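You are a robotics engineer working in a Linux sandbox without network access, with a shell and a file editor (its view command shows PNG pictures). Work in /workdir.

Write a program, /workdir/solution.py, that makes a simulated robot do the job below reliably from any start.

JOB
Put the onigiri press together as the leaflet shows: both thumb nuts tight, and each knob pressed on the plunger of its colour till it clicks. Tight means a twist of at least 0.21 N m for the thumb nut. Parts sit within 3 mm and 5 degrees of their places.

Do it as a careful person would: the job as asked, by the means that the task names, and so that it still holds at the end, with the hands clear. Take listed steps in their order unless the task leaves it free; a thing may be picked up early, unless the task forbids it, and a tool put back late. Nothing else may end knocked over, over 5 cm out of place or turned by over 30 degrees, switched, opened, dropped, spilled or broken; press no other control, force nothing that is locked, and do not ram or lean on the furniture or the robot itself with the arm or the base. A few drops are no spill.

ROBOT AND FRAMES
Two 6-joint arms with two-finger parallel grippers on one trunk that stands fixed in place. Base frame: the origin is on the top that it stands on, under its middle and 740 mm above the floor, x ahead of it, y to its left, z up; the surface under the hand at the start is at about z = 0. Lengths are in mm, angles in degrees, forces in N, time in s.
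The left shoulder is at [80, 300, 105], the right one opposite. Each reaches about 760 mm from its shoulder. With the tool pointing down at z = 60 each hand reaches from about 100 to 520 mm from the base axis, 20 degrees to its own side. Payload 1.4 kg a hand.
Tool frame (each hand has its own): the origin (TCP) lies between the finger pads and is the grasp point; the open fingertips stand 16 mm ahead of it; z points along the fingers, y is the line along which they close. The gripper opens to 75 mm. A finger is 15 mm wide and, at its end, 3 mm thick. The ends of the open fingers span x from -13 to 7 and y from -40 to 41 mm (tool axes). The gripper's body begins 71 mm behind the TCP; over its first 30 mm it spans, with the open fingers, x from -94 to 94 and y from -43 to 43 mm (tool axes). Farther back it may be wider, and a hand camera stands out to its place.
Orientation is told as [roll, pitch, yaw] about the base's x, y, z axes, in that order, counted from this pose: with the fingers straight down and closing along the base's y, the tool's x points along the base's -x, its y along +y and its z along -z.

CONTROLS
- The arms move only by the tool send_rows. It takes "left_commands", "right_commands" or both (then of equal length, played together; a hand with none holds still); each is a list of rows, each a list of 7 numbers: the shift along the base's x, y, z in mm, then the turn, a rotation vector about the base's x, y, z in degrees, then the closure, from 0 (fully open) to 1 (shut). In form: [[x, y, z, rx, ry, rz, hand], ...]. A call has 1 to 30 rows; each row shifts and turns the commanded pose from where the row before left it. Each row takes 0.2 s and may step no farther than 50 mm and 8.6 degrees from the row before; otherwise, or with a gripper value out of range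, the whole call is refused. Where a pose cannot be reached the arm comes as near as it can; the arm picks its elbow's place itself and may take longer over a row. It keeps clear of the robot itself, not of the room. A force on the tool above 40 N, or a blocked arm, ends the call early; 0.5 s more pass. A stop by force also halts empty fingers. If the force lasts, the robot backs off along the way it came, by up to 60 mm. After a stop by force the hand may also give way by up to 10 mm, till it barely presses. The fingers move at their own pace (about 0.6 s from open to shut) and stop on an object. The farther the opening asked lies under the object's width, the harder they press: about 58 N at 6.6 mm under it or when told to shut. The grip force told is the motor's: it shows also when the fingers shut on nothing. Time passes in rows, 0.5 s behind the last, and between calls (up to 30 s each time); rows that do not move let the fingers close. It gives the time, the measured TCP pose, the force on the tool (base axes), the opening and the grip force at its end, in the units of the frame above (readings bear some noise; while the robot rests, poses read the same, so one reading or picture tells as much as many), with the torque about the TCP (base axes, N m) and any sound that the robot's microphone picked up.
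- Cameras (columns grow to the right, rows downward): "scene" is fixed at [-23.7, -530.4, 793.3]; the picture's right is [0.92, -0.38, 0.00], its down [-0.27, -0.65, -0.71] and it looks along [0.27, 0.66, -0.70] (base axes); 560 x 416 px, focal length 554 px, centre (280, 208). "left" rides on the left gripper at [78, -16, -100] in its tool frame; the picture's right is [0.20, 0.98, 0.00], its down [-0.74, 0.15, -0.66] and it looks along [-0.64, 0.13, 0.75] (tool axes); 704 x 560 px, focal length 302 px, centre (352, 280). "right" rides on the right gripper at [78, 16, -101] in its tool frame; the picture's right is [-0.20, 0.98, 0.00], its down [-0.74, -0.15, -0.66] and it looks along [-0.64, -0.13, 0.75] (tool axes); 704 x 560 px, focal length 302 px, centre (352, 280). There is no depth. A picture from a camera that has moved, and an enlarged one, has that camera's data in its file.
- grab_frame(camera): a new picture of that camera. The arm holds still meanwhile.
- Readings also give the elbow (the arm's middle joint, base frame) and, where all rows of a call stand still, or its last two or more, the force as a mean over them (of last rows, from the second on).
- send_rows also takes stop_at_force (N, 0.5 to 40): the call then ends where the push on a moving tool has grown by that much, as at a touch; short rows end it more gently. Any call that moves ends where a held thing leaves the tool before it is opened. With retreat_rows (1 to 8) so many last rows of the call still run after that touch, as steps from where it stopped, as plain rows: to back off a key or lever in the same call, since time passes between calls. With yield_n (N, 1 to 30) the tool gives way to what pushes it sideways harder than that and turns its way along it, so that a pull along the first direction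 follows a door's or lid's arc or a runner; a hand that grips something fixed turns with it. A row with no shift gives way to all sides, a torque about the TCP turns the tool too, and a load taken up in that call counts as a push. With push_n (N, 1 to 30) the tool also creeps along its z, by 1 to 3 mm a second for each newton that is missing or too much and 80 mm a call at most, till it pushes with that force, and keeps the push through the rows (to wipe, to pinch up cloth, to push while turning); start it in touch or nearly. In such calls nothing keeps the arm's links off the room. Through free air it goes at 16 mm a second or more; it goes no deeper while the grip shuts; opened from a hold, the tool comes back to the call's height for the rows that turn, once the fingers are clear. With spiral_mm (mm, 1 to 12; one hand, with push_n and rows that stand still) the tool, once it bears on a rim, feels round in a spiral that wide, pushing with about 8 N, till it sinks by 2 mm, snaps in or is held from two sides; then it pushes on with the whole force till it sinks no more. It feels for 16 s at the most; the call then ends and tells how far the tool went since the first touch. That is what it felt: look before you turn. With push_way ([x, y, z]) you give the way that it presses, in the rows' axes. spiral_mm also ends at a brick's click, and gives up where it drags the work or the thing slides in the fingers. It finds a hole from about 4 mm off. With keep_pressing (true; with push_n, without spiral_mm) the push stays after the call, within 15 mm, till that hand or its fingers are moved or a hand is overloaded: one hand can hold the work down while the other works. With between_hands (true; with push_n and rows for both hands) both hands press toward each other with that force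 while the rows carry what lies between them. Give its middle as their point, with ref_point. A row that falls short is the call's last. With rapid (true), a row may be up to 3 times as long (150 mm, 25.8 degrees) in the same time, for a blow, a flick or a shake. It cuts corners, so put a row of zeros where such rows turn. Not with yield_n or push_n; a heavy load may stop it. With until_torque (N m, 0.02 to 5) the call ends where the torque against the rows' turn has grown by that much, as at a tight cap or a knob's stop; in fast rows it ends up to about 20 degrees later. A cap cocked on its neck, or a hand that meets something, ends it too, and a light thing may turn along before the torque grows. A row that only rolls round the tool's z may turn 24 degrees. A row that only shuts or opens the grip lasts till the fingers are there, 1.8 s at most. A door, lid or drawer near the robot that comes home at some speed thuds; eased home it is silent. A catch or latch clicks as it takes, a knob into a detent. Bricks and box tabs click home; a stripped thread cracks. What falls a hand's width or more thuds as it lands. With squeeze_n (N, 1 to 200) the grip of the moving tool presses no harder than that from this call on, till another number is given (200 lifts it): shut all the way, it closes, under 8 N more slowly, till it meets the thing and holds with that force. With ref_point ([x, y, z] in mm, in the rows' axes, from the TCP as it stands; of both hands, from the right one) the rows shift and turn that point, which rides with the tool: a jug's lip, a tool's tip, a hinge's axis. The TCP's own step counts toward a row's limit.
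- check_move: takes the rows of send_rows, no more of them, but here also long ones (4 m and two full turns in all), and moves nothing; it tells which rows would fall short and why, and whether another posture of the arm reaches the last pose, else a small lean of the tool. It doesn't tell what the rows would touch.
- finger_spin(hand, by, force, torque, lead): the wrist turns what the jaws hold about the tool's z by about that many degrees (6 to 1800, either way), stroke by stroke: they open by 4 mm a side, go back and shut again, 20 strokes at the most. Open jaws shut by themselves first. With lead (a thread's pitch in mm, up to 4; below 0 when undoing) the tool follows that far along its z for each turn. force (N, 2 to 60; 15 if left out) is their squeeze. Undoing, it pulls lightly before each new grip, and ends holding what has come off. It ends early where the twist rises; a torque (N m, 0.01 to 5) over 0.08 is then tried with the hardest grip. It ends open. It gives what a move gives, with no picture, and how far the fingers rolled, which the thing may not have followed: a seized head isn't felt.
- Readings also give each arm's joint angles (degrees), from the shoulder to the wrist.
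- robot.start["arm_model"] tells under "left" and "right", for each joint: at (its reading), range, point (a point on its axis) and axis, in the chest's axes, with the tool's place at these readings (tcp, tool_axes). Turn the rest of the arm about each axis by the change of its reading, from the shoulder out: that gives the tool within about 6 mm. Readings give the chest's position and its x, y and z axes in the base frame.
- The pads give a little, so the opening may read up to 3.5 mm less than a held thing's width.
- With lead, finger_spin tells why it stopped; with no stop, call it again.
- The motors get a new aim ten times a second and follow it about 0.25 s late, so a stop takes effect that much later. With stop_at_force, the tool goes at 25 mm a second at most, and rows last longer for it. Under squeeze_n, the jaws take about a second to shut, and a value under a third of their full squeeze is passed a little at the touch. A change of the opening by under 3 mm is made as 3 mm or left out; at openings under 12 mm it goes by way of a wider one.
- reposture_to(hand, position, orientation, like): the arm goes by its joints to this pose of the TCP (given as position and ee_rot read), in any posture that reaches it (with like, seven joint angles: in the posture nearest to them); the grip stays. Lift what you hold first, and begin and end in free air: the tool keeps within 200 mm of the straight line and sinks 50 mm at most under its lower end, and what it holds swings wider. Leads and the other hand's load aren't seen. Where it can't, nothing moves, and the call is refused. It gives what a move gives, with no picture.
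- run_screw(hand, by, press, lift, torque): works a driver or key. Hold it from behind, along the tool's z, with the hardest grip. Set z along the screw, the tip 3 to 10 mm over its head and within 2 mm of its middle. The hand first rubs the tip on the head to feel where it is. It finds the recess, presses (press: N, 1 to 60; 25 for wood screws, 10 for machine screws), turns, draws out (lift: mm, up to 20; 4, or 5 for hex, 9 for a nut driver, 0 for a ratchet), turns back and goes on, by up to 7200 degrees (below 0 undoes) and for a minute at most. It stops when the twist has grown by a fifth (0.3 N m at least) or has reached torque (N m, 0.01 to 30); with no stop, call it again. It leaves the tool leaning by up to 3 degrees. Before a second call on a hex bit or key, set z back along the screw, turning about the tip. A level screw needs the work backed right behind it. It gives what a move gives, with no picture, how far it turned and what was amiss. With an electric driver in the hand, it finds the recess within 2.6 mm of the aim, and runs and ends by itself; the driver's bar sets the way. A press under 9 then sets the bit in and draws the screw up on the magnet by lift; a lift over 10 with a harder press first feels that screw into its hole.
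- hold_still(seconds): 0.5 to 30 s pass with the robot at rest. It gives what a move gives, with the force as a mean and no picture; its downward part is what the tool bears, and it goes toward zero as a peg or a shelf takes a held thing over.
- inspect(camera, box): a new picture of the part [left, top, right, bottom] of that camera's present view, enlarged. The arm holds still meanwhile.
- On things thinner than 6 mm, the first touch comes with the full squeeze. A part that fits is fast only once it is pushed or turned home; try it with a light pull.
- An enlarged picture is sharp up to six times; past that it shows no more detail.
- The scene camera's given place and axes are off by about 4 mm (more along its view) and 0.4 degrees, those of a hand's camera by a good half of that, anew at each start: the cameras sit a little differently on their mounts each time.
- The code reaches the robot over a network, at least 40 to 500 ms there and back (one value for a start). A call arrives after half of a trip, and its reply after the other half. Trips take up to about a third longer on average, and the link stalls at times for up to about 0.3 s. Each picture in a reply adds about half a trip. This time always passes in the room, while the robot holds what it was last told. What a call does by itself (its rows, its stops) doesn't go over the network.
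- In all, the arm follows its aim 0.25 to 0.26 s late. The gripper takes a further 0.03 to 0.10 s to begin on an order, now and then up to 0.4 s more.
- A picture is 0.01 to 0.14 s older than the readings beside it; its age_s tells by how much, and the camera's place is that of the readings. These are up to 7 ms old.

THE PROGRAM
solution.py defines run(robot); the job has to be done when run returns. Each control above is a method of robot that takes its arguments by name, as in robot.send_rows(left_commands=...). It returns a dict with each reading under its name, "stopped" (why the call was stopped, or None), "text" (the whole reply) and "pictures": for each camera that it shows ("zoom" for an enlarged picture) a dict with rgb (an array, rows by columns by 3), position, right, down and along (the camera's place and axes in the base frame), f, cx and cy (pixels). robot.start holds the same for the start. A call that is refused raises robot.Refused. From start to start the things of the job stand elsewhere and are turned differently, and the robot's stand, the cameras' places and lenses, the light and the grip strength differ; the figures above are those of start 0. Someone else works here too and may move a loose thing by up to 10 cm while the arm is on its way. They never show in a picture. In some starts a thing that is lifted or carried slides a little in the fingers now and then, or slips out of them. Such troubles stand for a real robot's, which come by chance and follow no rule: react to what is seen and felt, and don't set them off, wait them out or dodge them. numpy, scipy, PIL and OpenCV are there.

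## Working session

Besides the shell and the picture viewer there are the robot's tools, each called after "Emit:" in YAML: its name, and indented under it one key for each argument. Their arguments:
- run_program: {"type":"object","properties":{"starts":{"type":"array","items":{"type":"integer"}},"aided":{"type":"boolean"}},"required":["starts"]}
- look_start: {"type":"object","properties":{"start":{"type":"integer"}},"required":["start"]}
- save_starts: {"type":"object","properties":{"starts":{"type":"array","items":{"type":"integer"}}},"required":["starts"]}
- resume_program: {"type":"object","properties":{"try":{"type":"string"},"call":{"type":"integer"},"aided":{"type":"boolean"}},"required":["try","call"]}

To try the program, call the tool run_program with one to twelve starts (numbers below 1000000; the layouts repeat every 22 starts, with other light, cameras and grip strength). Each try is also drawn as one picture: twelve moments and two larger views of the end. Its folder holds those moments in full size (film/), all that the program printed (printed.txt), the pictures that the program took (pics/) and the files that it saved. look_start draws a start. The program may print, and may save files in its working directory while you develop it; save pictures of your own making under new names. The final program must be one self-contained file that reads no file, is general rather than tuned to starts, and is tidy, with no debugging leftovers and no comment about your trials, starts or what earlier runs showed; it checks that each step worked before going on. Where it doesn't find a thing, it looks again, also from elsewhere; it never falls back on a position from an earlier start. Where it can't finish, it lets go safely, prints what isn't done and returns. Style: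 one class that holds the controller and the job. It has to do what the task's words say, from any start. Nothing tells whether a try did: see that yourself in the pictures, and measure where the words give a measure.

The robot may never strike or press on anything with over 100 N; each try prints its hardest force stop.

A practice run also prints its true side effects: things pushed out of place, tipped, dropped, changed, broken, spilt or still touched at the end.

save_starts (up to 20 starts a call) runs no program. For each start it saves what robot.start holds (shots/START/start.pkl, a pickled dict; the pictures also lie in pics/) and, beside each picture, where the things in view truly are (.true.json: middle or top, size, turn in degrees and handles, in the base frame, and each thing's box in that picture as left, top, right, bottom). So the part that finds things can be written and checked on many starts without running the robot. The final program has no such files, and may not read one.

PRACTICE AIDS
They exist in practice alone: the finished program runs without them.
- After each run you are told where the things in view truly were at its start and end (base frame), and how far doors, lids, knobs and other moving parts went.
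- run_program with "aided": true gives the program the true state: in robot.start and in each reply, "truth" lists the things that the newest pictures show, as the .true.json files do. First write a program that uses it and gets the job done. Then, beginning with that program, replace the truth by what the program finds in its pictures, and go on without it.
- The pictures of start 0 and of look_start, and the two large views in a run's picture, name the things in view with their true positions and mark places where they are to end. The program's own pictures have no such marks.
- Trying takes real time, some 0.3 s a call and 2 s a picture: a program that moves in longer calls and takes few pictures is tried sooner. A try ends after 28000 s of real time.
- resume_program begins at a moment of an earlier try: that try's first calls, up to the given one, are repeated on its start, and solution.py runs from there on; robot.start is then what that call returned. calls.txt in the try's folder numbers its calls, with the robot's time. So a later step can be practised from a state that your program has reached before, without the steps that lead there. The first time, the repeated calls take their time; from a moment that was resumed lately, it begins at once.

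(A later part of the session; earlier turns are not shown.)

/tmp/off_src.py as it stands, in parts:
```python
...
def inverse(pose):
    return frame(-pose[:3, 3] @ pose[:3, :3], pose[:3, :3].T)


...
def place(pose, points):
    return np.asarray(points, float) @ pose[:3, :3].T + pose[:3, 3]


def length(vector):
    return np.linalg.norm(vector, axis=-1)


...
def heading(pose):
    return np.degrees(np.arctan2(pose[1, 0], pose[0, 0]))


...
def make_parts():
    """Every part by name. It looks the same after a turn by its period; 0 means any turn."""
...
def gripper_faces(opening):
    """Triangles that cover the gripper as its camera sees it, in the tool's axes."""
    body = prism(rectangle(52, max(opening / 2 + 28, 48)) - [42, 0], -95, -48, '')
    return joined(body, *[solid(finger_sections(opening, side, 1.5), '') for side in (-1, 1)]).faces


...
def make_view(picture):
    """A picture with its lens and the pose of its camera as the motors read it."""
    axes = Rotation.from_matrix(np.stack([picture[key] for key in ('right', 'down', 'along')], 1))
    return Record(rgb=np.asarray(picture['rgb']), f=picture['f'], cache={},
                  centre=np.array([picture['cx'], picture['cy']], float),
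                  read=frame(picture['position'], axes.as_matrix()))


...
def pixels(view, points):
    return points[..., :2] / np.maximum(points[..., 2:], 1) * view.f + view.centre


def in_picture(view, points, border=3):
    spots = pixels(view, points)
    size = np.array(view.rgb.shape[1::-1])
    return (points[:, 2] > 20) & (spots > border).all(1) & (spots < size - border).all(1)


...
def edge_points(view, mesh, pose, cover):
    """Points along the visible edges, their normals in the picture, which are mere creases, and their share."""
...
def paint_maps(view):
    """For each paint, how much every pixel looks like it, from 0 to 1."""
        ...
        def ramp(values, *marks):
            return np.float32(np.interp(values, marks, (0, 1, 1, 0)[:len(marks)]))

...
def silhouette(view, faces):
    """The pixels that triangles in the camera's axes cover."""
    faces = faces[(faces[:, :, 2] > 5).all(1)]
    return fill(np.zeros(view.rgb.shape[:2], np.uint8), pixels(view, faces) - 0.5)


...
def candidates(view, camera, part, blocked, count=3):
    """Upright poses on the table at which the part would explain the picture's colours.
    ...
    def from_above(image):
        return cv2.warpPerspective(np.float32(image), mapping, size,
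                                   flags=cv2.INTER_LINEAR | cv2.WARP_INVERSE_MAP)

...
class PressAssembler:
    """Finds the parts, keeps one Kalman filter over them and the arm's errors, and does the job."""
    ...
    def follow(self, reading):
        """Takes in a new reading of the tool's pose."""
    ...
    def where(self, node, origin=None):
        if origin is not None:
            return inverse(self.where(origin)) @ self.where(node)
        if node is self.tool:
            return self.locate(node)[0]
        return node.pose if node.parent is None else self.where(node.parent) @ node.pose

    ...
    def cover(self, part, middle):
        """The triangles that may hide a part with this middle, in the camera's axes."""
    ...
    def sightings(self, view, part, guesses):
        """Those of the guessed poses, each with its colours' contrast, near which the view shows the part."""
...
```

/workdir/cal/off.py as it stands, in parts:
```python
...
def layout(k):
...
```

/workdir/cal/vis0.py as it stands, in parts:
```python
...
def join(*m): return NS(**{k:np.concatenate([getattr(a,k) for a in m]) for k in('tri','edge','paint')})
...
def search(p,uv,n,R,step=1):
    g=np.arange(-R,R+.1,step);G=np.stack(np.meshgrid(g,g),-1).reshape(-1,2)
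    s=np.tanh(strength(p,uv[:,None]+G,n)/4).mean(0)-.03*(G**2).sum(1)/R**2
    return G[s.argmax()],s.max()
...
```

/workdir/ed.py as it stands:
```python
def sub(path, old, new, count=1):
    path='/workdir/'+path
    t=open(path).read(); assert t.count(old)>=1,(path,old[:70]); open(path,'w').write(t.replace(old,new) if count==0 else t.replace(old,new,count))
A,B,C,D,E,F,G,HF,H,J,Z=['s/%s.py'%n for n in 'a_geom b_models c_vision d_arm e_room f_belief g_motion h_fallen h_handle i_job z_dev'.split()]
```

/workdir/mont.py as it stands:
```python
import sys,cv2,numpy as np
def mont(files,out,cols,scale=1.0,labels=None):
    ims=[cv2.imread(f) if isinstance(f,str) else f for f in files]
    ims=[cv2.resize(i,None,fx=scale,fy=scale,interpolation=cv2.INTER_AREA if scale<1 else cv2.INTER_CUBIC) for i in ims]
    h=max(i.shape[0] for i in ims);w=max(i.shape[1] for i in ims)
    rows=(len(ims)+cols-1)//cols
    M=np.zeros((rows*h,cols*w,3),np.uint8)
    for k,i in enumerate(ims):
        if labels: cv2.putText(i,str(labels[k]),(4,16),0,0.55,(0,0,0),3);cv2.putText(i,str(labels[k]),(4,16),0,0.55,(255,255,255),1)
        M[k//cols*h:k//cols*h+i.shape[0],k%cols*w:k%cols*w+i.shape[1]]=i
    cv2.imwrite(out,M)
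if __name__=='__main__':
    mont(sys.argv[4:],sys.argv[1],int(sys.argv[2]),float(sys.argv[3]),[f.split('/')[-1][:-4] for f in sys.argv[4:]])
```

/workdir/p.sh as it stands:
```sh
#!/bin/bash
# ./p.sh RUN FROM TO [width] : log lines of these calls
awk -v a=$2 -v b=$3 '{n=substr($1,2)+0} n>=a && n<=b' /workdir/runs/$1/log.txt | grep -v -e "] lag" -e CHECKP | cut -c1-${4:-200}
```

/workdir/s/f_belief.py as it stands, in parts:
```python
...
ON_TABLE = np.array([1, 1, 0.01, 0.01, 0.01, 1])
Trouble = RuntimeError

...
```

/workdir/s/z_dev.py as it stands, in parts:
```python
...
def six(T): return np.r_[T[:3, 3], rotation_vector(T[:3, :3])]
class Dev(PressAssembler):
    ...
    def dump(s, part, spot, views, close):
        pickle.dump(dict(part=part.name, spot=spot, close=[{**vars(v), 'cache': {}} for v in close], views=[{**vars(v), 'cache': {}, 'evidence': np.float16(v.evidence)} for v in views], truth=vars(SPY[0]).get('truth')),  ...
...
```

```bash
cd /workdir; grep -B8 -A16 Traceback runs/044_start224/log.txt | cut -c1-170 | head -40; for r in 219 221; do echo == $r; grep -E "DROPPED|FOUND|MISHAP|put_down|examined|plan sec|plan yel|grip sec|grip yel" runs/044_start$r/log.txt | sed -e 's/RuntimeError//; s/array//; s/| .*//; s/  */ /g' | cut -c1-125 | tail -32; done
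```

```text
[42 t72]   look x1.0 0.5s hearin q0.87 v0.3; pinkno q0.82 v0.8; yelkno q0.87 v1.0; rourin q0.77 v0.5; grekno q0.88 v1.0; secthunut q0.72 v0.6
[43 t79] lag [ 4.25 -0.71 -3.03  0.01  0.47  0.11]
[44 t79]   look x1.0 0.4s hearin q0.78 v0.9; heaplu q0.76 v1.0; pinkno q0.81 v1.0; tririn q0.79 v0.3; rourin q0.83 v1.0; rouplu q0.74 v0.7
[45 t85] lag [ 1.79  0.69 -0.07 -0.21  0.42  0.08]
[46 t85]   look x1.0 0.4s bas q0.52 v0.6; hearin q0.78 v1.0; pinkno q0.82 v0.3; yelkno q0.74 v0.8; secthunut q0.82 v1.0
[47 t91] lag [  6.14 -13.22   1.39   3.25   1.04  -1.35]
[48 t92] lag [  5.87 -13.18   0.98   3.15   1.04  -1.35]
[49 t93] lag [  5.87 -13.18   0.98   3.15   1.04  -1.35]
[50 t94] Traceback (most recent call last):
  File "solution.py", line 2327, in run
    a.begin(); LOG('survey', len(a.known()), len(a.visited)); a.checkpoint('survey')
    ~~~~~~~^^
  File "solution.py", line 2161, in begin
    self.survey(list(self.parts.values()))
    ~~~~~~~~~~~^^^^^^^^^^^^^^^^^^^^^^^^^^^
  File "solution.py", line 1432, in survey
    self.view_points(grid, unseen * likely)
    ~~~~~~~~~~~~~~~~^^^^^^^^^^^^^^^^^^^^^^^
  File "solution.py", line 1411, in view_points
    return self.travel(joints[best])
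           ~~~~~~~~~~~^^^^^^^^^^^^^^
  File "solution.py", line 2311, in travel
    super().travel(goal)
    ~~~~~~~~~~~~~~^^^^^^
  File "solution.py", line 1305, in travel
== 219
[563 t729] examined second thumb nut [ 557.75 461.21 17.95 -140.93 -111.9 -0.47] 179.7 0.68
[566 t736] FOUND second thumb nut (([558.12, 461.59, 7.98]), 179) [[556.0, 466.0, 12.0]]
[566 t736] MISHAP ('there is no way to grip the second thumb nut') 
[576 t756] examined second thumb nut [557.79 461.72 -6.26 -0.81 -0.07 166.51] 0.55 0.68
[609 t833] NOTFOUND second thumb nut False [[556.0, 466.0, 12.0]]
[609 t833] MISHAP ('the second thumb nut is not to be found') 
[679 t987] examined second thumb nut [557.8 461.12 17.41 172.96 48.64 1. ] 179.28 0.69
[682 t995] FOUND second thumb nut (([557.96, 461.26, 8.29]), 179) [[556.0, 466.0, 12.0]]
[682 t995] MISHAP ('there is no way to grip the second thumb nut') 
[692 t1010] examined second thumb nut [557.78 461.63 -6.23 -0.74 -0.82 166.67] 0.75 0.67
[695 t1018] FOUND second thumb nut (([553.25, 463.83, 9. ]), 0) [[556.0, 466.0, 12.0]]
[695 t1018] plan second thumb nut 20 52.64 0.98
[766 t1155] examined second thumb nut [ 557.83 461.71 17.42 -156.81 87.79 -1.2 ] 179.18 0.71
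[769 t1162] FOUND second thumb nut (([557.8 , 461.9 , 9.71]), 179) [[556.0, 466.0, 12.0]]
[769 t1162] plan second thumb nut -160 52.64 29.78
[776 t1172] grip second thumb nut 27.8 28.64
[778 t1174] put_down second thumb nut [210.13 595.22 18.41 178.15 -11.72 -1.17] 178.36
[800 t1203] examined second thumb nut [210.4 596.56 17.58 -57.64 170.46 -0.08] 179.92 0.69
[803 t1214] FOUND second thumb nut (([210.14, 596.68, 9.45]), 178) [[209.0, 597.0, 9.0]]
[803 t1214] plan second thumb nut -170 52.64 28.31
[810 t1224] grip second thumb nut 28.1 28.64
[812 t1225] put_down second thumb nut [ 210.06 505.09 18.18 57.64 -169.91 0.68] 179.28
[835 t1257] examined second thumb nut [ 211.15 504.88 17.91 -79. -161.38 -0.78] 179.41 0.72
[838 t1265] FOUND second thumb nut (([210.72, 504.87, 8.25]), 178) [[369.0, 599.0, 111.0], [210.0, 506.0, 10.0]]
[838 t1265] plan second thumb nut -175 52.64 28.49
[844 t1276] grip second thumb nut 27.8 28.64
[846 t1277] put_down second thumb nut [ 210.04 505.06 18.12 -11.76 -179.39 0.64] 179.54
[870 t1302] examined second thumb nut [ 209.9 505.3 17.73 -134.7 -119.03 -0.92] 179.37 0.74
[873 t1310] FOUND second thumb nut (([209.82, 505.67, 8.3 ]), 179) [[369.0, 599.0, 111.0], [209.0, 506.0, 9.0]]
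[873 t1310] plan second thumb nut -180 52.64 28.53
[884 t1323] grip second thumb nut 27.8 28.64
[886 t1324] put_down second thumb nut [ 209.92 504.88 18.23 -135.14 -118.48 -1.4 ] 179.07
== 221
[874 t1291] grip yellow knob 29.3 31.0
[876 t1293] put_down yellow knob [135.01 70.32 30.03 165.19 -68.56 0.71] 178.77
[901 t1322] examined yellow knob [133.52 71.54 28.44 -95.14 150.72 -6.29] 175.63 0.85
[906 t1331] FOUND yellow knob (([134.25, 70.99, 13.69]), 175) [[129.0, 73.0, 15.0]]
[908 t1334] plan yellow knob 165 55.0 28.26
[918 t1348] grip yellow knob 30.0 31.0
[920 t1350] put_down yellow knob [ 134.99 70.03 29.74 90.46 -155.59 0.21] 179.86
[946 t1382] examined yellow knob [132.37 71.14 28.63 3.31 176.44 -4.61] 175.42 0.88
[951 t1392] FOUND yellow knob (([133.71, 70.5 , 13.91]), 176) [[128.0, 73.0, 15.0]]
[953 t1395] plan yellow knob 150 55.0 24.12
[963 t1408] grip yellow knob 29.5 31.0
[965 t1410] put_down yellow knob [360.05 310.06 29.78 173.52 -46.84 -0.21] 179.7
[983 t1444] examined yellow knob [ 359.36 308.74 28.63 -132.9 116.01 1.43] 176.3 0.86
[986 t1451] FOUND yellow knob (([359.9 , 309.85, 14.17]), 177) [[355.0, 311.0, 15.0]]
[986 t1451] plan yellow knob 150 55.0 21.31
[993 t1465] grip yellow knob 30.0 31.0
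[995 t1466] put_down yellow knob [ 360.1 310.26 29.98 141.69 -109.33 0.47] 178.92
[1013 t1495] examined yellow knob [ 362.57 309.81 29.13 -176.02 -15.91 -2.32] 176.42 0.85
[1016 t1503] FOUND yellow knob (([363.19, 310.04, 14.68]), 176) [[357.0, 312.0, 15.0]]
[1016 t1503] plan yellow knob 150 55.0 21.3
[1025 t1517] grip yellow knob 30.0 31.0
[1027 t1518] put_down yellow knob [360.09 310.2 29.92 177.75 23.33 -0.69] 179.15
[1043 t1547] examined yellow knob [ 361.05 307.74 28.43 -131.33 120.98 5.52] 176.21 0.82
[1046 t1556] FOUND yellow knob (([360.68, 309.24, 13.57]), 176) [[355.0, 310.0, 15.0]]
[1046 t1556] plan yellow knob 150 55.0 21.32
[1054 t1572] grip yellow knob 29.8 31.0
[1056 t1574] put_down yellow knob [ 360.05 310.08 29.8 109.25 -142.61 0.22] 179.62
[1072 t1600] examined yellow knob [ 358.77 307.86 29.61 -143.16 -106.69 -5.81] 176.03 0.88
[1075 t1607] FOUND yellow knob (([359.42, 309.36, 15.07]), 175) [[354.0, 310.0, 15.0]]
[1075 t1607] plan yellow knob 150 55.0 21.28
[1082 t1618] grip yellow knob 29.3 31.0
[1084 t1620] put_down yellow knob [ 360.1 309.57 30.13 -141.54 -108.69 -1.12] 178.3
```

```bash
cd /workdir; ./p.sh 044_start224 0 50 250 | head -24; echo; grep -n "heart plunger" runs/044_start223/log.txt | cut -c1-190 | head -30
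```

```text
[2 t1]   look x1.0 2.2s bas? q0.67 v0.5; moupla? q0.65 v0.9; hearin? q0.58 v1.0; secthunut? q0.70 v1.0
[5 t9]   look x1.0 2.2s bas q0.62 v0.6 s6; firthunut q0.62 v1.0; moupla? q0.72 v0.9; moupla? q0.71 v0.9; pinkno? q0.69 v1.0; yelkno? q0.84 v0.6; secthunut? q0.73 v1.0
[6 t9]   look x3.3 0.5s firthunut! q0.35 v0.9
[10 t16]   look x1.0 2.6s bas q0.66 v0.7; pinkno q0.79 v0.8; secthunut q0.85 v1.0; moupla? q0.73 v0.9; moupla? q0.73 v0.9; hearin? q0.81 v1.0; yelkno? q0.67 v1.0; firthunut? q0.85 v0.6; hearin? q0.81 v1.0; yelkno? q0.66 v1.0; firthunut? q0.74 v0.6
[14 t22]   look x1.0 0.5s moupla q0.65 v0.5; secthunut q0.69 v1.0; firthunut? q0.52 v1.0; firthunut? q0.76 v1.0
[15 t22]   look x3.3 0.3s secthunut! q0.40 v0.9
[17 t26]   look x1.0 0.5s moupla q0.81 v0.7 s13; secthunut? q0.75 v1.0; secthunut? q0.78 v1.0; firthunut? q0.70 v1.0; secthunut? q0.79 v1.0
[19 t32]   look x1.0 0.8s bas q0.61 v0.4 s10; moupla q0.83 v0.5; heaplu? q0.68 v1.0; heaplu? q0.51 v1.0; tririn? q0.90 v0.7; rourin? q0.52 v1.0; rouplu? q0.65 v1.0
[21 t35]   look x1.0 0.7s bas q0.54 v0.5 s11; moupla q0.79 v0.6; heaplu q0.73 v1.0; pinkno q0.86 v1.0; yelkno q0.84 v1.0; tririn? q0.67 v1.0; triplu? q0.80 v1.0; rouplu? q0.72 v1.0; tririn? q0.67 v1.0; rouplu? q0.73 v1.0
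[23 t38]   look x1.0 0.4s bas q0.54 v0.3 s6; heaplu q0.64 v0.6; tririn q0.71 v0.7; rouplu q0.80 v0.4
[24 t38]   look x3.3 0.3s rourin? q0.73 v1.0; rourin? q0.75 v1.0
[26 t42]   look x1.0 0.6s bas q0.77 v0.9 s10; moupla q0.88 v0.9; hearin q0.89 v1.0; heaplu q0.85 v1.0; pinkno q0.74 v1.0; tririn q0.79 v1.0; triplu q0.87 v1.0; yelkno q0.85 v1.0; rouplu q0.79 v1.0; firthunut! q0.87 v0.4; grekno? q0.72 v1.0
[30 t47]   look x1.0 0.4s heaplu q0.82 v1.0; pinkno q0.85 v0.6; yelkno q0.85 v1.0; rourin q0.88 v1.0; grekno q0.80 v1.0
[34 t54]   look x1.0 0.3s 
[36 t60]   look x1.0 0.5s bas q0.69 v0.9; moupla q0.85 v1.0; hearin q0.76 v0.9; pinkno q0.87 v0.5; tririn q0.69 v0.6; triplu q0.81 v1.0; yelkno q0.88 v1.0; rouplu q0.74 v0.6; firthunut q0.86 v1.0; secthunut q0.81 v1.0
[38 t63]   look x1.0 0.5s bas q0.68 v0.6; moupla q0.87 v0.9; hearin q0.73 v1.0; pinkno! q0.92 v0.3; triplu q0.72 v1.0; yelkno q0.79 v1.0 c0.5; firthunut q0.87 v1.0; secthunut q0.89 v1.0
[40 t68]   look x1.0 0.3s 
[42 t72]   look x1.0 0.5s hearin q0.87 v0.3; pinkno q0.82 v0.8; yelkno q0.87 v1.0; rourin q0.77 v0.5; grekno q0.88 v1.0; secthunut q0.72 v0.6
[44 t79]   look x1.0 0.4s hearin q0.78 v0.9; heaplu q0.76 v1.0; pinkno q0.81 v1.0; tririn q0.79 v0.3; rourin q0.83 v1.0; rouplu q0.74 v0.7
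[46 t85]   look x1.0 0.4s bas q0.52 v0.6; hearin q0.78 v1.0; pinkno q0.82 v0.3; yelkno q0.74 v0.8; secthunut q0.82 v1.0
[50 t94] Traceback (most recent call last):
  File "solution.py", line 2327, in run
    a.begin(); LOG('survey', len(a.known()), len(a.visited)); a.checkpoint('survey')
    ~~~~~~~^^

148:[220 t308] plan heart plunger 5 36.0 0.33
153:[233 t323] grip heart plunger 10.5 12.0
161:[246 t335] line_up heart plunger 32.6 [-0.51  0.21  0.57  0.01  0.04 -0.02] hand [  1.17  -0.01  59.83 164.39 -68.09  -7.23]
164:[252 t339] MISHAP RuntimeError('the heart plunger does not lie right in the fingers') | line_up:1823 < fit:1982 < fit:2295 < step:2184 < assemble:2197
171:[263 t349] line_up heart plunger 32.6 [-0.47 -0.06 -0.49 -0.04  0.05 -0.07] hand [  1.2   -0.01  59.87 164.39 -68.09  -7.23]
174:[268 t352] MISHAP RuntimeError('the heart plunger does not lie right in the fingers') | line_up:1823 < fit:1982 < fit:2295 < step:2184 < assemble:2197
176:[271 t356] put_down heart plunger [ 210.66   84.61    0.28    1.11   -0.87 -164.99] 0.97
183:[282 t373] spot heart plunger [210.09  84.7   45.  ] 1
190:[292 t384] examined heart plunger [209.42  84.63  -0.11  -0.02   0.13 -59.1 ] 0.12 0.9
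194:[297 t392] FOUND heart plunger (array([209.6 ,  84.59,  45.  ]), 0) [[219.0, 88.0, 45.0]]
196:[297 t392] plan heart plunger 5 36.0 0.38
201:[306 t403] grip heart plunger 10.5 12.0
209:[318 t416] line_up heart plunger 32.6 [0.14 0.22 0.55 0.2  0.07 0.18] hand [   1.09    0.01   58.87   67.45 -162.88   -2.44]
212:[322 t422] confirm heart plunger True [ 1.14  0.53  0.33 -0.09 -0.29  0.38]
213:[322 t422] DONE heart plunger wall 444
864:[1268 t1694]      heart plunger sure [321.86 328.09  37.34   0.12  -0.29 -91.3 ]
```

View /workdir/runs/044_start224/film.png

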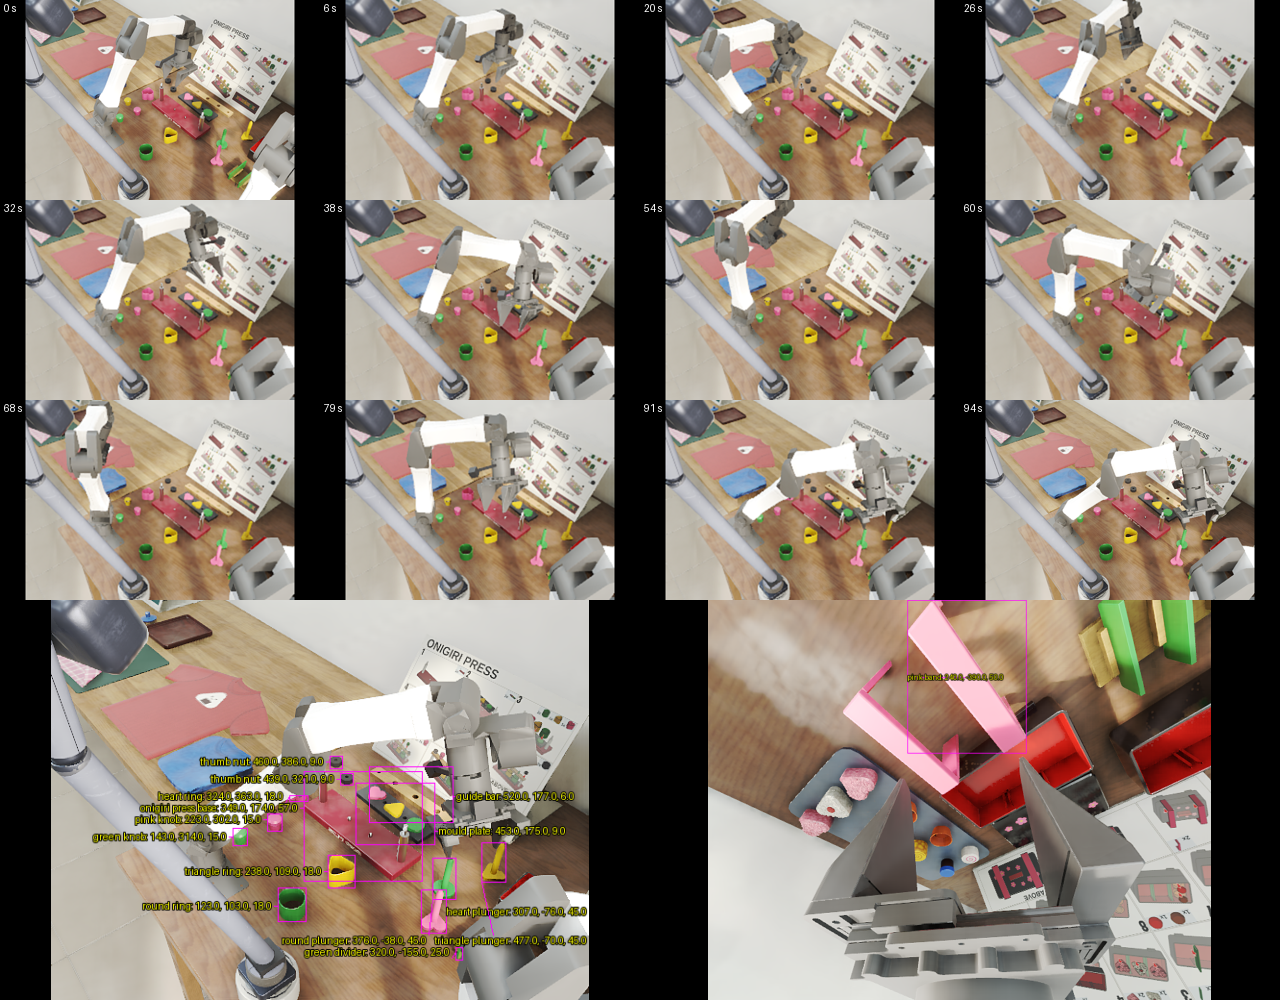

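```bash
cd /workdir; python3 mont.py /tmp/m.png 2 0.9 runs/044_start224/fit0026.jpg runs/044_start224/fit0036.jpg; sed -n 1,75p s/c_vision.py; grep -n "^def candidates" -A42 s/c_vision.py
```

```text
# ---------------------------------------------------------------- pictures

COLOUR_CELLS = 56, 44, 12


def make_view(picture):
    """A picture with its lens and the pose of its camera as the motors read it."""
    axes = Rotation.from_matrix(np.stack([picture[key] for key in ('right', 'down', 'along')], 1))
    return Record(rgb=np.asarray(picture['rgb']), f=picture['f'], cache={},
                  centre=np.array([picture['cx'], picture['cy']], float),
                  read=frame(picture['position'], axes.as_matrix()))


def shrunk(view, factor):
    if factor == 1:
        return view
    if factor not in view.cache:
        rgb = cv2.resize(view.rgb, None, fx=1 / factor, fy=1 / factor, interpolation=cv2.INTER_AREA)
        view.cache[factor] = Record(rgb=rgb, f=view.f / factor, centre=view.centre / factor, cache={})
    return view.cache[factor]


def pixels(view, points):
    return points[..., :2] / np.maximum(points[..., 2:], 1) * view.f + view.centre


def in_picture(view, points, border=3):
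    spots = pixels(view, points)
    size = np.array(view.rgb.shape[1::-1])
    return (points[:, 2] > 20) & (spots > border).all(1) & (spots < size - border).all(1)


def hidden(points, faces):
    """Which points lie behind one of the triangles, all in the camera's axes."""
    normal = np.cross(faces[:, 1] - faces[:, 0], faces[:, 2] - faces[:, 0])
    offset = (normal * faces[:, 0]).sum(1)
    front = offset < -1e-6
    faces, normal = faces[front], normal[front] / offset[front, None]
    points = np.float32(points - 0.4 * unit(points))
    behind = points @ np.float32(normal.T) > 1
    for i in range(3):
        behind &= points @ np.float32(np.cross(faces[:, i], faces[:, (i + 1) % 3]).T) <= 0
    return behind.any(1)


def edge_points(view, mesh, pose, cover):
    """Points along the visible edges, their normals in the picture, which are mere creases, and their share."""
    ends = place(pose, mesh.edges[:, :2])
    normals = mesh.edges[:, 2:] @ pose[:3, :3].T
    facing = (normals * ends.sum(1)[:, None]).sum(2) < 0
    crease = facing.all(1) & ((normals[:, 0] * normals[:, 1]).sum(1) < 0.82)
    drawn = np.flatnonzero(((facing[:, 0] != facing[:, 1]) | crease) & (ends[:, :, 2] > 20).all(1))
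    spans = np.diff(pixels(view, ends[drawn]), axis=1)[:, 0]
    reach = np.r_[0, np.cumsum(length(spans))]
    marks = np.arange(2, reach[-1], max(4, reach[-1] / 900))
    which = np.searchsorted(reach, marks) - 1
    along = ((marks - reach[which]) / length(spans)[which])[:, None]
    points = mesh.edges[drawn[which], 0] * (1 - along) + mesh.edges[drawn[which], 1] * along
    seen = place(pose, points)
    own = ~hidden(seen, place(pose, mesh.faces))
    shown = own & in_picture(view, seen)
    shown[shown] = ~hidden(seen[shown], cover)
    share = (seen[shown, 2] ** 2).sum() / max((seen[own, 2] ** 2).sum(), 1)
    return points[shown], unit(spans[which[shown], ::-1] * [1, -1]), crease[drawn[which[shown]]], share


def edge_strength(view, spots, normals):
    """The change of colour across each normal, at a row of spots for each."""
    if 'slopes' not in view.cache:
        lab = cv2.cvtColor(np.float32(view.rgb) / 255, cv2.COLOR_RGB2Lab) * np.float32([0.7, 1, 1])
        lab = cv2.GaussianBlur(lab, (0, 0), 0.8)
        slopes = np.array([cv2.Sobel(lab, -1, 1, 0), cv2.Sobel(lab, -1, 0, 1)]) / 8
        dimness, calm = 36 / lab[..., 0].mean(), 0.45 / np.median(length(slopes[0, ::4, ::4]) + 0.01)
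        view.cache['slopes'] = slopes * np.float32(np.clip(min(dimness, calm), 1, 2.4))
    across, down = [cv2.remap(slope, np.float32(spots - 0.5), None, cv2.INTER_LINEAR)
195:def candidates(view, camera, part, blocked, count=3):
196-    """Upright poses on the table at which the part would explain the picture's colours.
197-
198-    The picture is mapped onto a level plane through the part, where its template is slid and turned.
199-    """
200-    scale, eye = 4 if part.kind in ('base', 'bar') else 2, camera[:3, 3]
201-    painted = ~np.isin(part.mesh.paint, ['', 'grey'] if part.kind == 'plate' else [''])
202-    faces, paints = part.mesh.faces[painted], part.mesh.paint[painted]
203-    radius, level = length(faces[..., :2]).max(), min(faces[..., 2].max(), 20)
204-    corner, size = np.array([-80.0, -320.0]), (760 // scale, 1160 // scale)
205-    lens = np.array([[view.f, 0, view.centre[0] - 0.5], [0, view.f, view.centre[1] - 0.5], [0, 0, 1]])
206-    mapping = lens @ camera[:3, :3].T @ np.c_[scale * np.eye(3)[:, :2], np.r_[corner, level] - eye]
207-
208-    def from_above(image):
209-        return cv2.warpPerspective(np.float32(image), mapping, size,
210-                                   flags=cv2.INTER_LINEAR | cv2.WARP_INVERSE_MAP)
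211-
212-    columns, rows = np.meshgrid(np.arange(size[0]), np.arange(size[1]))
213-    depth = mapping[2, 0] * columns + mapping[2, 1] * rows + mapping[2, 2]
214-    free = from_above(blocked == 0) * (depth > 40) * (depth < 600)
215-    maps = {paint: from_above(paint_maps(view)[paint]) * free for paint in dict.fromkeys(paints)}
216-    if part.kind in ('base', 'bar'):
217-        windows = [cv2.boundingRect(np.uint8(free > 0.5))]
218-    else:
219-        central = maps[paints[len(paints) // 2]]
220-        blobs = cv2.morphologyEx(np.uint8(central > 0.5), cv2.MORPH_OPEN, np.ones((2, 2)))
221-        windows = [blob[:4] for blob in cv2.connectedComponentsWithStats(blobs)[2][1:] if blob[4] > 90]
222-    period = part.period
223-    yaws = np.arange(0, period or 1, 4 if radius > 100 else 8 if radius > 60 else 15)
224-    found = []
225-    for left, top, width, height in windows:
226-        if min(width, height) < 5:
227-            continue
228-        middle = corner + scale * np.array([left + width / 2, top + height / 2])
229-        centre = faces[..., 2].mean()
230-        anchor = eye[:2] + (middle - eye[:2]) * (eye[2] - centre) / (eye[2] - level)
231-        for yaw in yaws:
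232-            points = place(flat(*anchor, yaw=yaw), faces) - eye
233-            stretch = (level - eye[2]) / np.minimum(points[..., 2:], -30)
234-            spots = (eye[:2] + points[..., :2] * stretch - middle) / scale
235-            half = np.int32(abs(spots).max((0, 1))) + 5
236-            labels = np.zeros(2 * half[::-1] + 1, np.uint8)
237-            for label, paint in enumerate(maps, 1):
```

View /tmp/m.png

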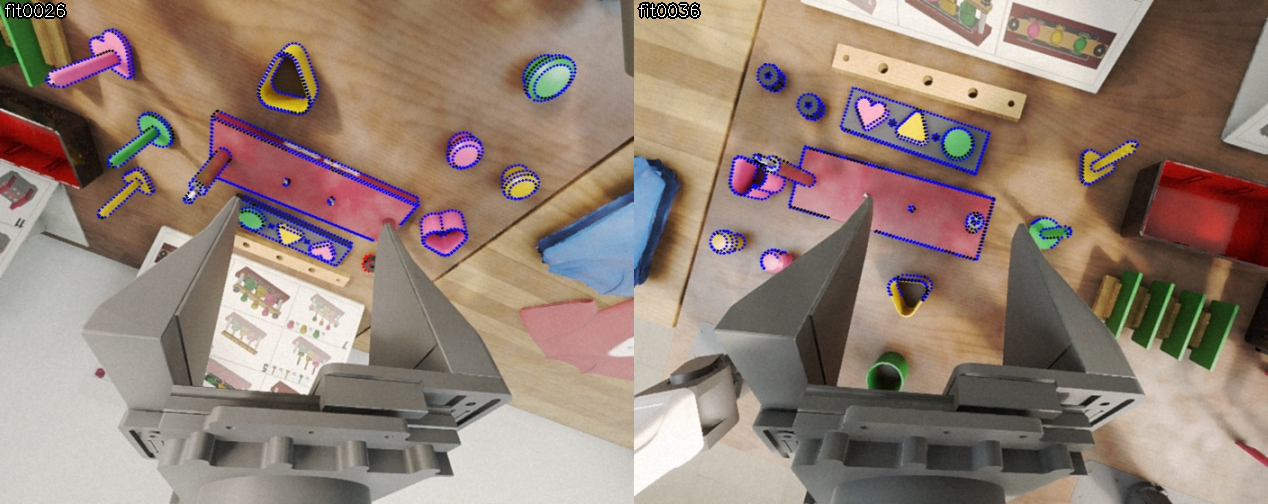

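```bash
cd /workdir; grep -n "^def paint_maps" -B3 -A28 s/c_vision.py; sed -n 237,262p s/c_vision.py; ls runs/044_start224/pics | grep left.json | tr '\n' ' '
```

```text
144-                  quality=0.7 * np.mean(thirds) + 0.3 * min(thirds), points=points, errors=errors)
145-
146-
147:def paint_maps(view):
148-    """For each paint, how much every pixel looks like it, from 0 to 1."""
149-    if 'paints' not in view.cache:
150-        smooth = cv2.GaussianBlur(np.float32(view.rgb) / 255, (0, 0), 1)
151-        hue, rich, bright = cv2.split(cv2.cvtColor(smooth, cv2.COLOR_RGB2HSV))
152-        hue = np.where(hue > 270, hue - 360, hue)
153-
154-        def ramp(values, *marks):
155-            return np.float32(np.interp(values, marks, (0, 1, 1, 0)[:len(marks)]))
156-
157-        lit = ramp(bright, 0.06, 0.14)
158-        view.cache['paints'] = {
159-            'red': ramp(hue, -40, -25, 8, 16) * ramp(rich, 0.12, 0.25) * lit,
160-            'pink': ramp(hue, -75, -55, -6, 4) * ramp(rich, 0.05, 0.14) * lit,
161-            'yellow': ramp(hue + 25 * np.minimum(rich, 0.9), 48, 56, 85, 95) * ramp(rich, 0.2, 0.4) * lit,
162-            'green': ramp(hue, 65, 85, 150, 170) * ramp(rich, 0.08, 0.2) * lit,
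163-            'wood': ramp(hue, 24, 42, 52, 62) * ramp(rich, 0.1, 0.2, 0.62, 0.75) * lit,
164-            'grey': 1 - ramp(rich * (bright + 0.1), 0.1, 0.2) * lit,
165-        }
166-        view.cache['paints']['grey'] *= 1 - ramp(bright, 0.7, 0.85)
167-    return view.cache['paints']
168-
169-
170-def fill(canvas, triangles, value=1):
171-    for corners in np.int32(np.clip(triangles, -2000, 4000) * 4):
172-        cv2.fillConvexPoly(canvas, corners, int(value), shift=2)
173-    return canvas
174-
175-
            for label, paint in enumerate(maps, 1):
                fill(labels, spots[paints == paint] + half, label)
            low = np.maximum([left, top] - half, 0)
            crop = np.s_[low[1]:top + height + half[1], low[0]:left + width + half[0]]

            def total(image, template):
                return cv2.filter2D(np.float32(image[crop]), -1, np.float32(template) / template.sum(),
                                    borderType=cv2.BORDER_CONSTANT)

            score = 0
            for label, paint in enumerate(maps, 1):
                inside = np.uint8(labels == label)
                around = cv2.dilate(inside, np.ones((16 // scale + 1,) * 2)) - inside
                shown = total(free, inside)
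                score += (total(maps[paint], inside) / np.maximum(shown, 0.6)
                          - total(maps[paint], around) / np.maximum(total(free, around), 0.5))
            _, best, _, spot = cv2.minMaxLoc(score / len(maps))
            moved = (corner + scale * (low + spot) - middle) * (eye[2] - centre) / (eye[2] - level)
            found.append((best, anchor + moved, yaw))
    chosen = []
    for score, spot, yaw in sorted(found, key=lambda entry: -entry[0]):
        alike = [length(spot - other) < 25 and abs((yaw - turn + period / 2) % (period or 1) - period / 2) < 25
                 for _, other, turn in chosen]
        if score > (0.25 if part.kind in ('base', 'bar') else 0.5) and len(chosen) < count and not any(alike):
            chosen.append((score, spot, yaw))
    return [(score, flat(*spot, yaw=yaw)) for score, spot, yaw in chosen]
000_left.json 002_left.json 006_left.json 012_left.json 017_left.json 021_left.json 024_left.json 026_left.json 029_left.json 032_left.json 037_left.json 042_left.json 045_left.json 047_left.json 050_left.json 052_left.json 055_left.json 058_left.json 
```

```bash
cd /workdir/cal; cat > b1.py <<'E'
from off import *
from PIL import Image
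def load(f):
    d=json.load(open(f)); d['rgb']=np.array(Image.open(f[:-5]+'.png').convert('RGB')); return make_view(d)
if __name__=='__main__':
    ims=[]
    for n in ('045','002'):
        v=load('../runs/044_start224/pics/%s_left.json'%n)
        hsv=cv2.cvtColor(cv2.GaussianBlur(np.float32(v.rgb)/255,(0,0),1),cv2.COLOR_RGB2HSV)
        ims+= [np.hstack([v.rgb[:330,:,::-1], cv2.cvtColor(np.uint8(255*paint_maps(v)['wood'][:330]),cv2.COLOR_GRAY2BGR)])]
        if n=='045': print([hsv[y,x].round(2) for x,y in ((250,70),(300,82),(400,106),(200,40),(460,120),(440,140),(300,45))])
    cv2.imwrite('/tmp/m.png',np.vstack(ims))
E
python3 b1.py
```

```text
[array([32.32,  0.26,  0.94], dtype=float32), array([32.21,  0.25,  0.95], dtype=float32), array([37.06,  0.28,  0.87], dtype=float32), array([32.48,  0.29,  0.79], dtype=float32), array([25.16,  0.48,  0.52], dtype=float32), array([29.19,  0.44,  0.55], dtype=float32), array([33.01,  0.4 ,  0.71], dtype=float32)]
```

View /tmp/m.png

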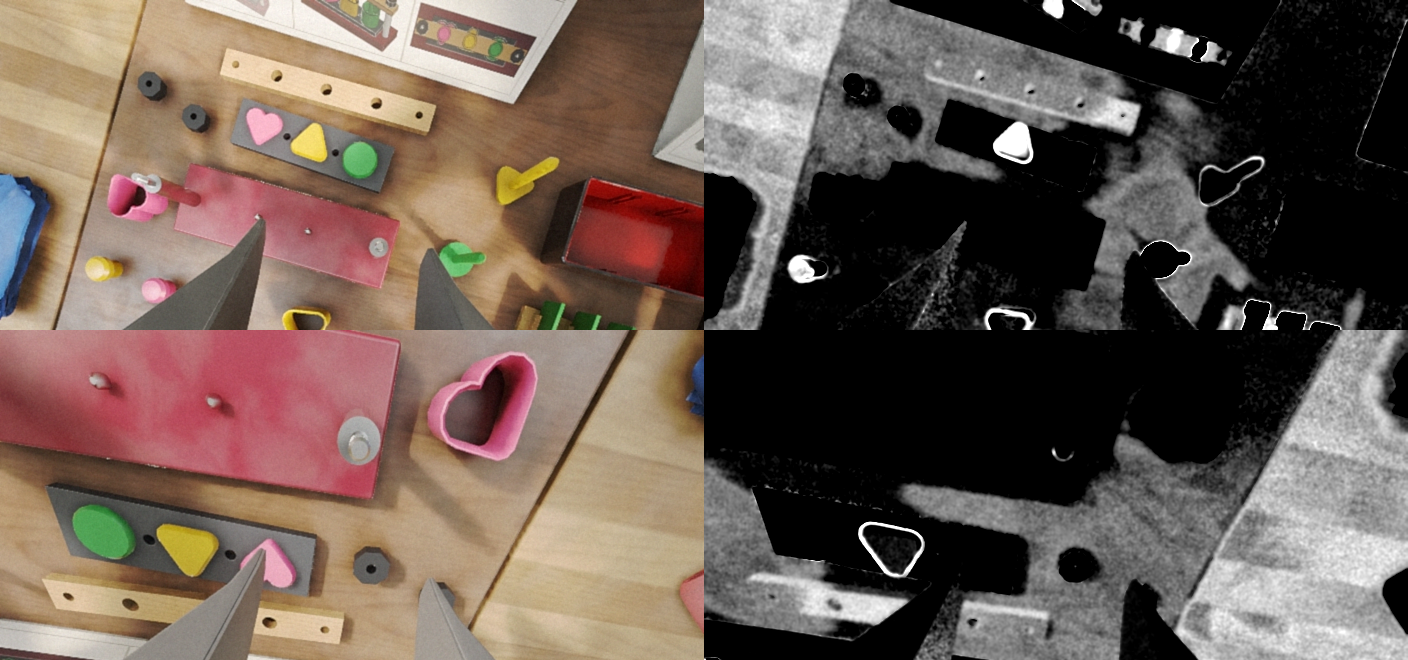

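Emit:
save_starts:
  starts: [300,301,302,303,304,305,306,307,308,309,310,311,312,313,314,315,316,317,318,224]

```text
shots/300: start.pkl, pics/000_scene.true.json, pics/000_right.true.json, pics/000_left.true.json
shots/301: start.pkl, pics/000_scene.true.json, pics/000_right.true.json, pics/000_left.true.json
shots/302: start.pkl, pics/000_scene.true.json, pics/000_right.true.json, pics/000_left.true.json
shots/303: start.pkl, pics/000_scene.true.json, pics/000_right.true.json, pics/000_left.true.json
shots/304: start.pkl, pics/000_scene.true.json, pics/000_right.true.json, pics/000_left.true.json
shots/305: start.pkl, pics/000_scene.true.json, pics/000_right.true.json, pics/000_left.true.json
shots/306: start.pkl, pics/000_scene.true.json, pics/000_right.true.json, pics/000_left.true.json
shots/307: start.pkl, pics/000_scene.true.json, pics/000_right.true.json, pics/000_left.true.json
shots/308: start.pkl, pics/000_scene.true.json, pics/000_right.true.json, pics/000_left.true.json
shots/309: start.pkl, pics/000_scene.true.json, pics/000_right.true.json, pics/000_left.true.json
shots/310: start.pkl, pics/000_scene.true.json, pics/000_right.true.json, pics/000_left.true.json
shots/311: start.pkl, pics/000_scene.true.json, pics/000_right.true.json, pics/000_left.true.json
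shots/312: start.pkl, pics/000_scene.true.json, pics/000_right.true.json, pics/000_left.true.json
shots/313: start.pkl, pics/000_scene.true.json, pics/000_right.true.json, pics/000_left.true.json
shots/314: start.pkl, pics/000_scene.true.json, pics/000_right.true.json, pics/000_left.true.json
shots/315: start.pkl, pics/000_scene.true.json, pics/000_right.true.json, pics/000_left.true.json
shots/316: start.pkl, pics/000_scene.true.json, pics/000_right.true.json, pics/000_left.true.json
shots/317: start.pkl, pics/000_scene.true.json, pics/000_right.true.json, pics/000_left.true.json
shots/318: start.pkl, pics/000_scene.true.json, pics/000_right.true.json, pics/000_left.true.json
shots/224: start.pkl, pics/000_scene.true.json, pics/000_right.true.json, pics/000_left.true.json
```

```bash
cd /workdir; ls shots | tr '\n' ' '; python3 -c "
import json;d=json.load(open('shots/0/pics/000_left.true.json'));print(d.keys(), d['things'][:2])"
```

```text
0 1 10 11 12 13 14 15 16 17 18 19 2 20 21 22 224 23 3 300 301 302 303 304 305 306 307 308 309 310 311 312 313 314 315 316 317 318 4 5 6 7 8 9 dict_keys(['time_s', 'things']) [{'name': 'onigiri press base', 'centre': [350.0, 170.0, 57.0], 'size': [268.0, 86.0, 114.0], 'yaw': -90.0, 'tilt': 0, 'foot_top_z': [0.0, 114.0], 'box': [0, 0, 404, 177]}, {'name': 'mould plate', 'centre': [466.0, 161.0, 9.0], 'size': [196.0, 56.0, 17.0], 'yaw': -90.0, 'tilt': 0, 'foot_top_z': [0.0, 17.0], 'box': [0, 154, 291, 276]}]
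```

```bash
cd /workdir/cal; cat > b2.py <<'E'
from b1 import *
import re as _re
runs={}
for d in sorted(glob.glob('../runs/*_start*')):
    k=int(d.split('start')[1])
    if int(d.split('/')[2][:3])>=31 and os.path.exists(d+'/log.txt') and open(d+'/log.txt').read(12).startswith('[2 t'): runs[k]=d
data=[]
for k,d in runs.items():
    a=layout(k%22); bar=a.bar; n=0
    m=_re.search(r'^\[(\d+) t\d+\] (survey|plan|Trace)',open(d+'/log.txt').read(),_re.M)
    if not m: continue
    nl=len(_re.findall(r'look x1.0',open(d+'/log.txt').read()[:m.start()]))
    for f in sorted(glob.glob(d+'/pics/0*_left.json'))[1:nl+1]:
        v=load(f); a.lens=v; mount=a.mount
        a.follow(v.read@inverse(mount)); cam=a.where(a.camera)
        pose=inverse(cam)@bar.pose
        if in_picture(v,place(pose,bar.corners)).mean()<1: continue
        sh=edge_points(v,bar.mesh,pose,a.cover(bar,place(pose,bar.middle)))[3]
        if sh>.8 and length(pose[:3,3])<520 and n<4: data.append((k,f,cam,bar.pose)); n+=1
pickle.dump(data,open('bars.pkl','wb')); print(len(runs),len(data),len({d[0] for d in data}))
E
python3 b2.py
```

```text
40 56 35
```

```bash
cd /workdir/cal; cat > b3.py <<'E'
from b1 import *
data=pickle.load(open('bars.pkl','rb')); bar=make_parts()['guide bar']
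tiles=[];seen=set()
for k,f,cam,T in data:
    if k in seen: continue
    seen.add(k); v=load(f)
    src=pixels(v,place(inverse(cam)@T,[(-170,-60,11),(170,-60,11),(170,60,11),(-170,60,11)]))
    H=cv2.getPerspectiveTransform(np.float32(src),np.float32([(0,0),(238,0),(238,84),(0,84)]))
    t=cv2.warpPerspective(v.rgb[...,::-1].copy(),H,(238,84)); cv2.putText(t,str(k),(2,12),0,.4,(255,0,0),1); tiles.append(t)
while len(tiles)%5: tiles.append(0*tiles[0])
cv2.imwrite('/tmp/m.png',np.vstack([np.hstack(tiles[i:i+5]) for i in range(0,len(tiles),5)]))
E
python3 b3.py
```

```text
(no output)
```

View /tmp/m.png

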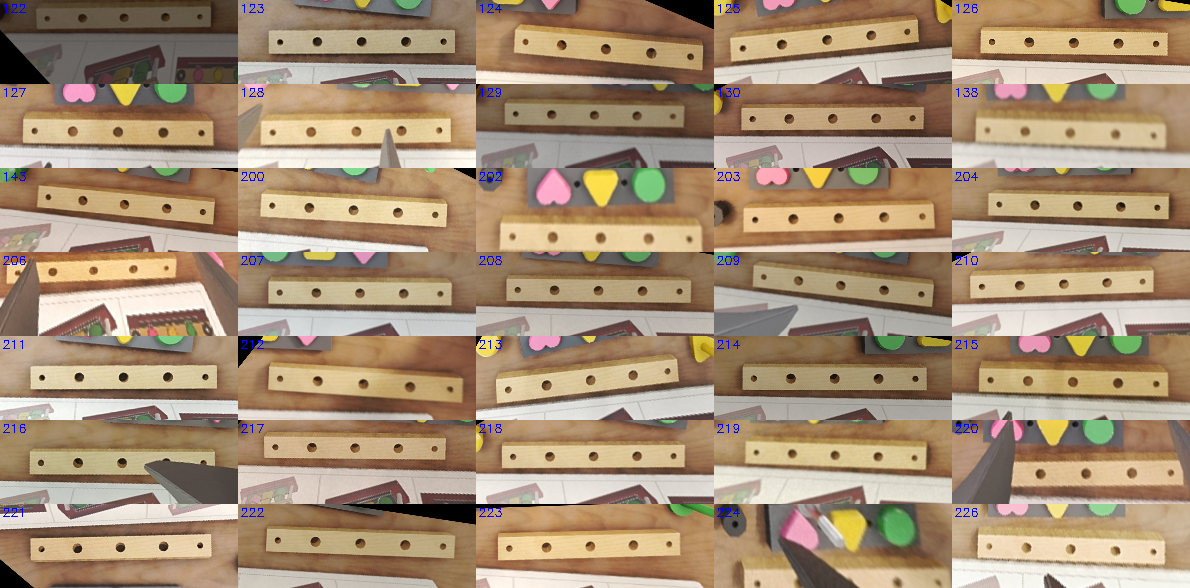

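```bash
cd /workdir; python3 - <<'E'
from ed import *
sub(C,"'wood': ramp(hue, 24, 42, 52, 62)","'wood': ramp(hue, 18, 36, 54, 66)")
sub(C,'''    maps = {paint: from_above(paint_maps(view)[paint]) * free for paint in dict.fromkeys(paints)}
''','''    weight = view.rgb.max(2) / np.median(view.rgb.max(2)) * 0.7 if part.kind == 'bar' else 1
    maps = {paint: from_above(paint_maps(view)[paint] * weight) * free for paint in dict.fromkeys(paints)}
''')
E
cd cal; cat > b4.py <<'E'
from b1 import *
PressAssembler.note=lambda *a: None
data=pickle.load(open('bars.pkl','rb')); out=[]
a=layout(224%22)
f='../runs/044_start224/pics/045_left.json'; v=load(f); a.follow(v.read@inverse(a.mount)); data.append((224,f,a.where(a.camera),a.bar.pose))
for k,f,cam,T in data:
    v=load(f); a=layout(k%22); a.follow(v.read@inverse(a.mount)); bar=a.bar; bar.sure=False
    blocked=silhouette(v,place(inverse(a.camera.pose),gripper_faces(75)))
    c=candidates(v,a.where(a.camera),bar,blocked)
    hit=[(i,s) for i,(s,p) in enumerate(c) if length((p-T)[:2,3])<60 and abs((heading(p)-heading(T)+90)%180-90)<14]
    fs=a.sightings(v,bar,c); ok=[x for x in fs if length((x.pose-T)[:2,3])<60]
    out.append('%d:%s%s%s'%(k,'%d/%.2f'%hit[0] if hit else 'MISS','' if any(x.sure for x in ok) else '?' if ok else '!','F'*(len(fs)-len(ok))))
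print(' '.join(out))
E
python3 b4.py
```

```text
122:0/0.51! 123:0/0.44 124:0/0.56 125:0/0.48 126:0/0.46 126:0/0.47FF 126:1/0.45 127:0/0.53! 128:0/0.40?F 129:0/0.51 130:0/0.52 138:0/0.41? 143:0/0.44 143:0/0.50 200:0/0.42 200:0/0.51?F 202:MISS! 202:MISS! 203:0/0.42 203:0/0.39! 204:0/0.45 204:1/0.57? 206:0/0.47! 207:0/0.57 208:0/0.45 209:0/0.49 210:0/0.51 211:0/0.45 212:0/0.50 213:0/0.50 214:0/0.47 214:0/0.44 214:0/0.47 215:0/0.48? 216:0/0.30? 216:0/0.32 217:0/0.45? 217:0/0.41? 218:0/0.48 219:0/0.44 220:0/0.52! 220:0/0.43? 220:0/0.51 221:0/0.42F 222:0/0.36 222:0/0.45 223:0/0.39 223:1/0.38 223:0/0.39F 223:0/0.29! 224:MISS! 224:MISS! 224:MISS! 224:MISS! 226:0/0.41? 226:0/0.38!F 224:MISS!
```

```bash
cd /workdir/cal; cat >> b4.py <<'E'
E
sed -i "s/^print(' '.join(out))//" b4.py; cat >> b4.py <<'E'
    if not hit or len(fs)>len(ok): print(k,f[-13:-10],'true',six(T)[[0,1,5]],[(round(s,2),six(p)[[0,1,5]].round()) for s,p in c],[(x.sure,round(x.score,2),six(x.pose)[[0,1,5]].round()) for x in fs])
E
python3 b4.py | sed 's/array//g; s/np.float[0-9]*//g; s/  */ /g' | cut -c1-260
```

```text
126 009 true [540. 170. -91.] [(0.47, ([541., 172., 88.])), (0.38, ([549., 310., 84.])), (0.33, ([541., 249., 96.]))] [(True, (1.34), ([538., 169., 89.])), (np.False_, (0.8), ([539., 307., 89.])), (np.False_, (0.98), ([539., 232., 89.]))]
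128 008 true [540. 370. -91.] [(0.4, ([549., 373., 88.])), (0.37, ([557., 468., 84.])), (0.31, ([619., 828., 0.]))] [(np.False_, (1.0), ([557., 373., 88.])), (np.False_, (0.84), ([558., 466., 88.]))]
200 028 true [473. 80. -91.] [(0.51, ([463., 95., 92.])), (0.42, ([459., 173., 96.])), (0.3, ([390., 160., 20.]))] [(np.False_, (1.33), ([463., 89., 92.])), (np.False_, (0.96), ([461., 151., 91.]))]
202 005 true [520. 177. -88.] [(0.38, ([664., 546., 92.])), (0.36, ([656., 550., 40.])), (0.3, ([632., 477., 4.]))] []
202 022 true [520. 177. -88.] [(0.36, ([585., 527., 44.])), (0.33, ([287., 465., 4.])), (0.28, ([597., 535., 112.]))] []
221 011 true [489. 144. 91.] [(0.42, ([490., 152., 88.])), (0.31, ([526., 677., 72.])), (0.3, ([482., 6., 84.]))] [(True, (1.37), ([488., 147., 90.])), (np.False_, (0.71), ([487., 23., 90.]))]
223 061 true [527. 230. -95.] [(0.39, ([522., 234., 84.])), (0.3, ([534., 315., 80.]))] [(True, (1.27), ([520., 237., 84.])), (np.False_, (0.81), ([527., 299., 83.]))]
224 006 true [520. 177. -88.] [(0.28, ([635., 539., 176.])), (0.28, ([569., 105., 104.])), (0.28, ([668., 523., 92.]))] []
224 012 true [520. 177. -88.] [(0.34, ([262., 469., 4.])), (0.29, ([677., 519., 108.])), (0.29, ([656., 584., 104.]))] []
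224 032 true [520. 177. -88.] [(0.45, ([531., 755., 64.])), (0.4, ([523., 792., 84.])), (0.33, ([201., 433., 4.]))] []
224 045 true [520. 177. -88.] [(0.34, ([223., 401., 4.])), (0.34, ([657., 109., 92.])), (0.33, ([491., 527., 112.]))] []
226 079 true [540. 370. -91.] [(0.38, ([554., 350., 92.])), (0.34, ([554., 293., 88.])), (0.31, ([546., 261., 84.]))] [(np.False_, (0.66), ([513., 293., 90.]))]
224 045 true [520. 177. -88.] [(0.34, ([223., 401., 4.])), (0.34, ([657., 109., 92.])), (0.33, ([491., 527., 112.]))] []
```

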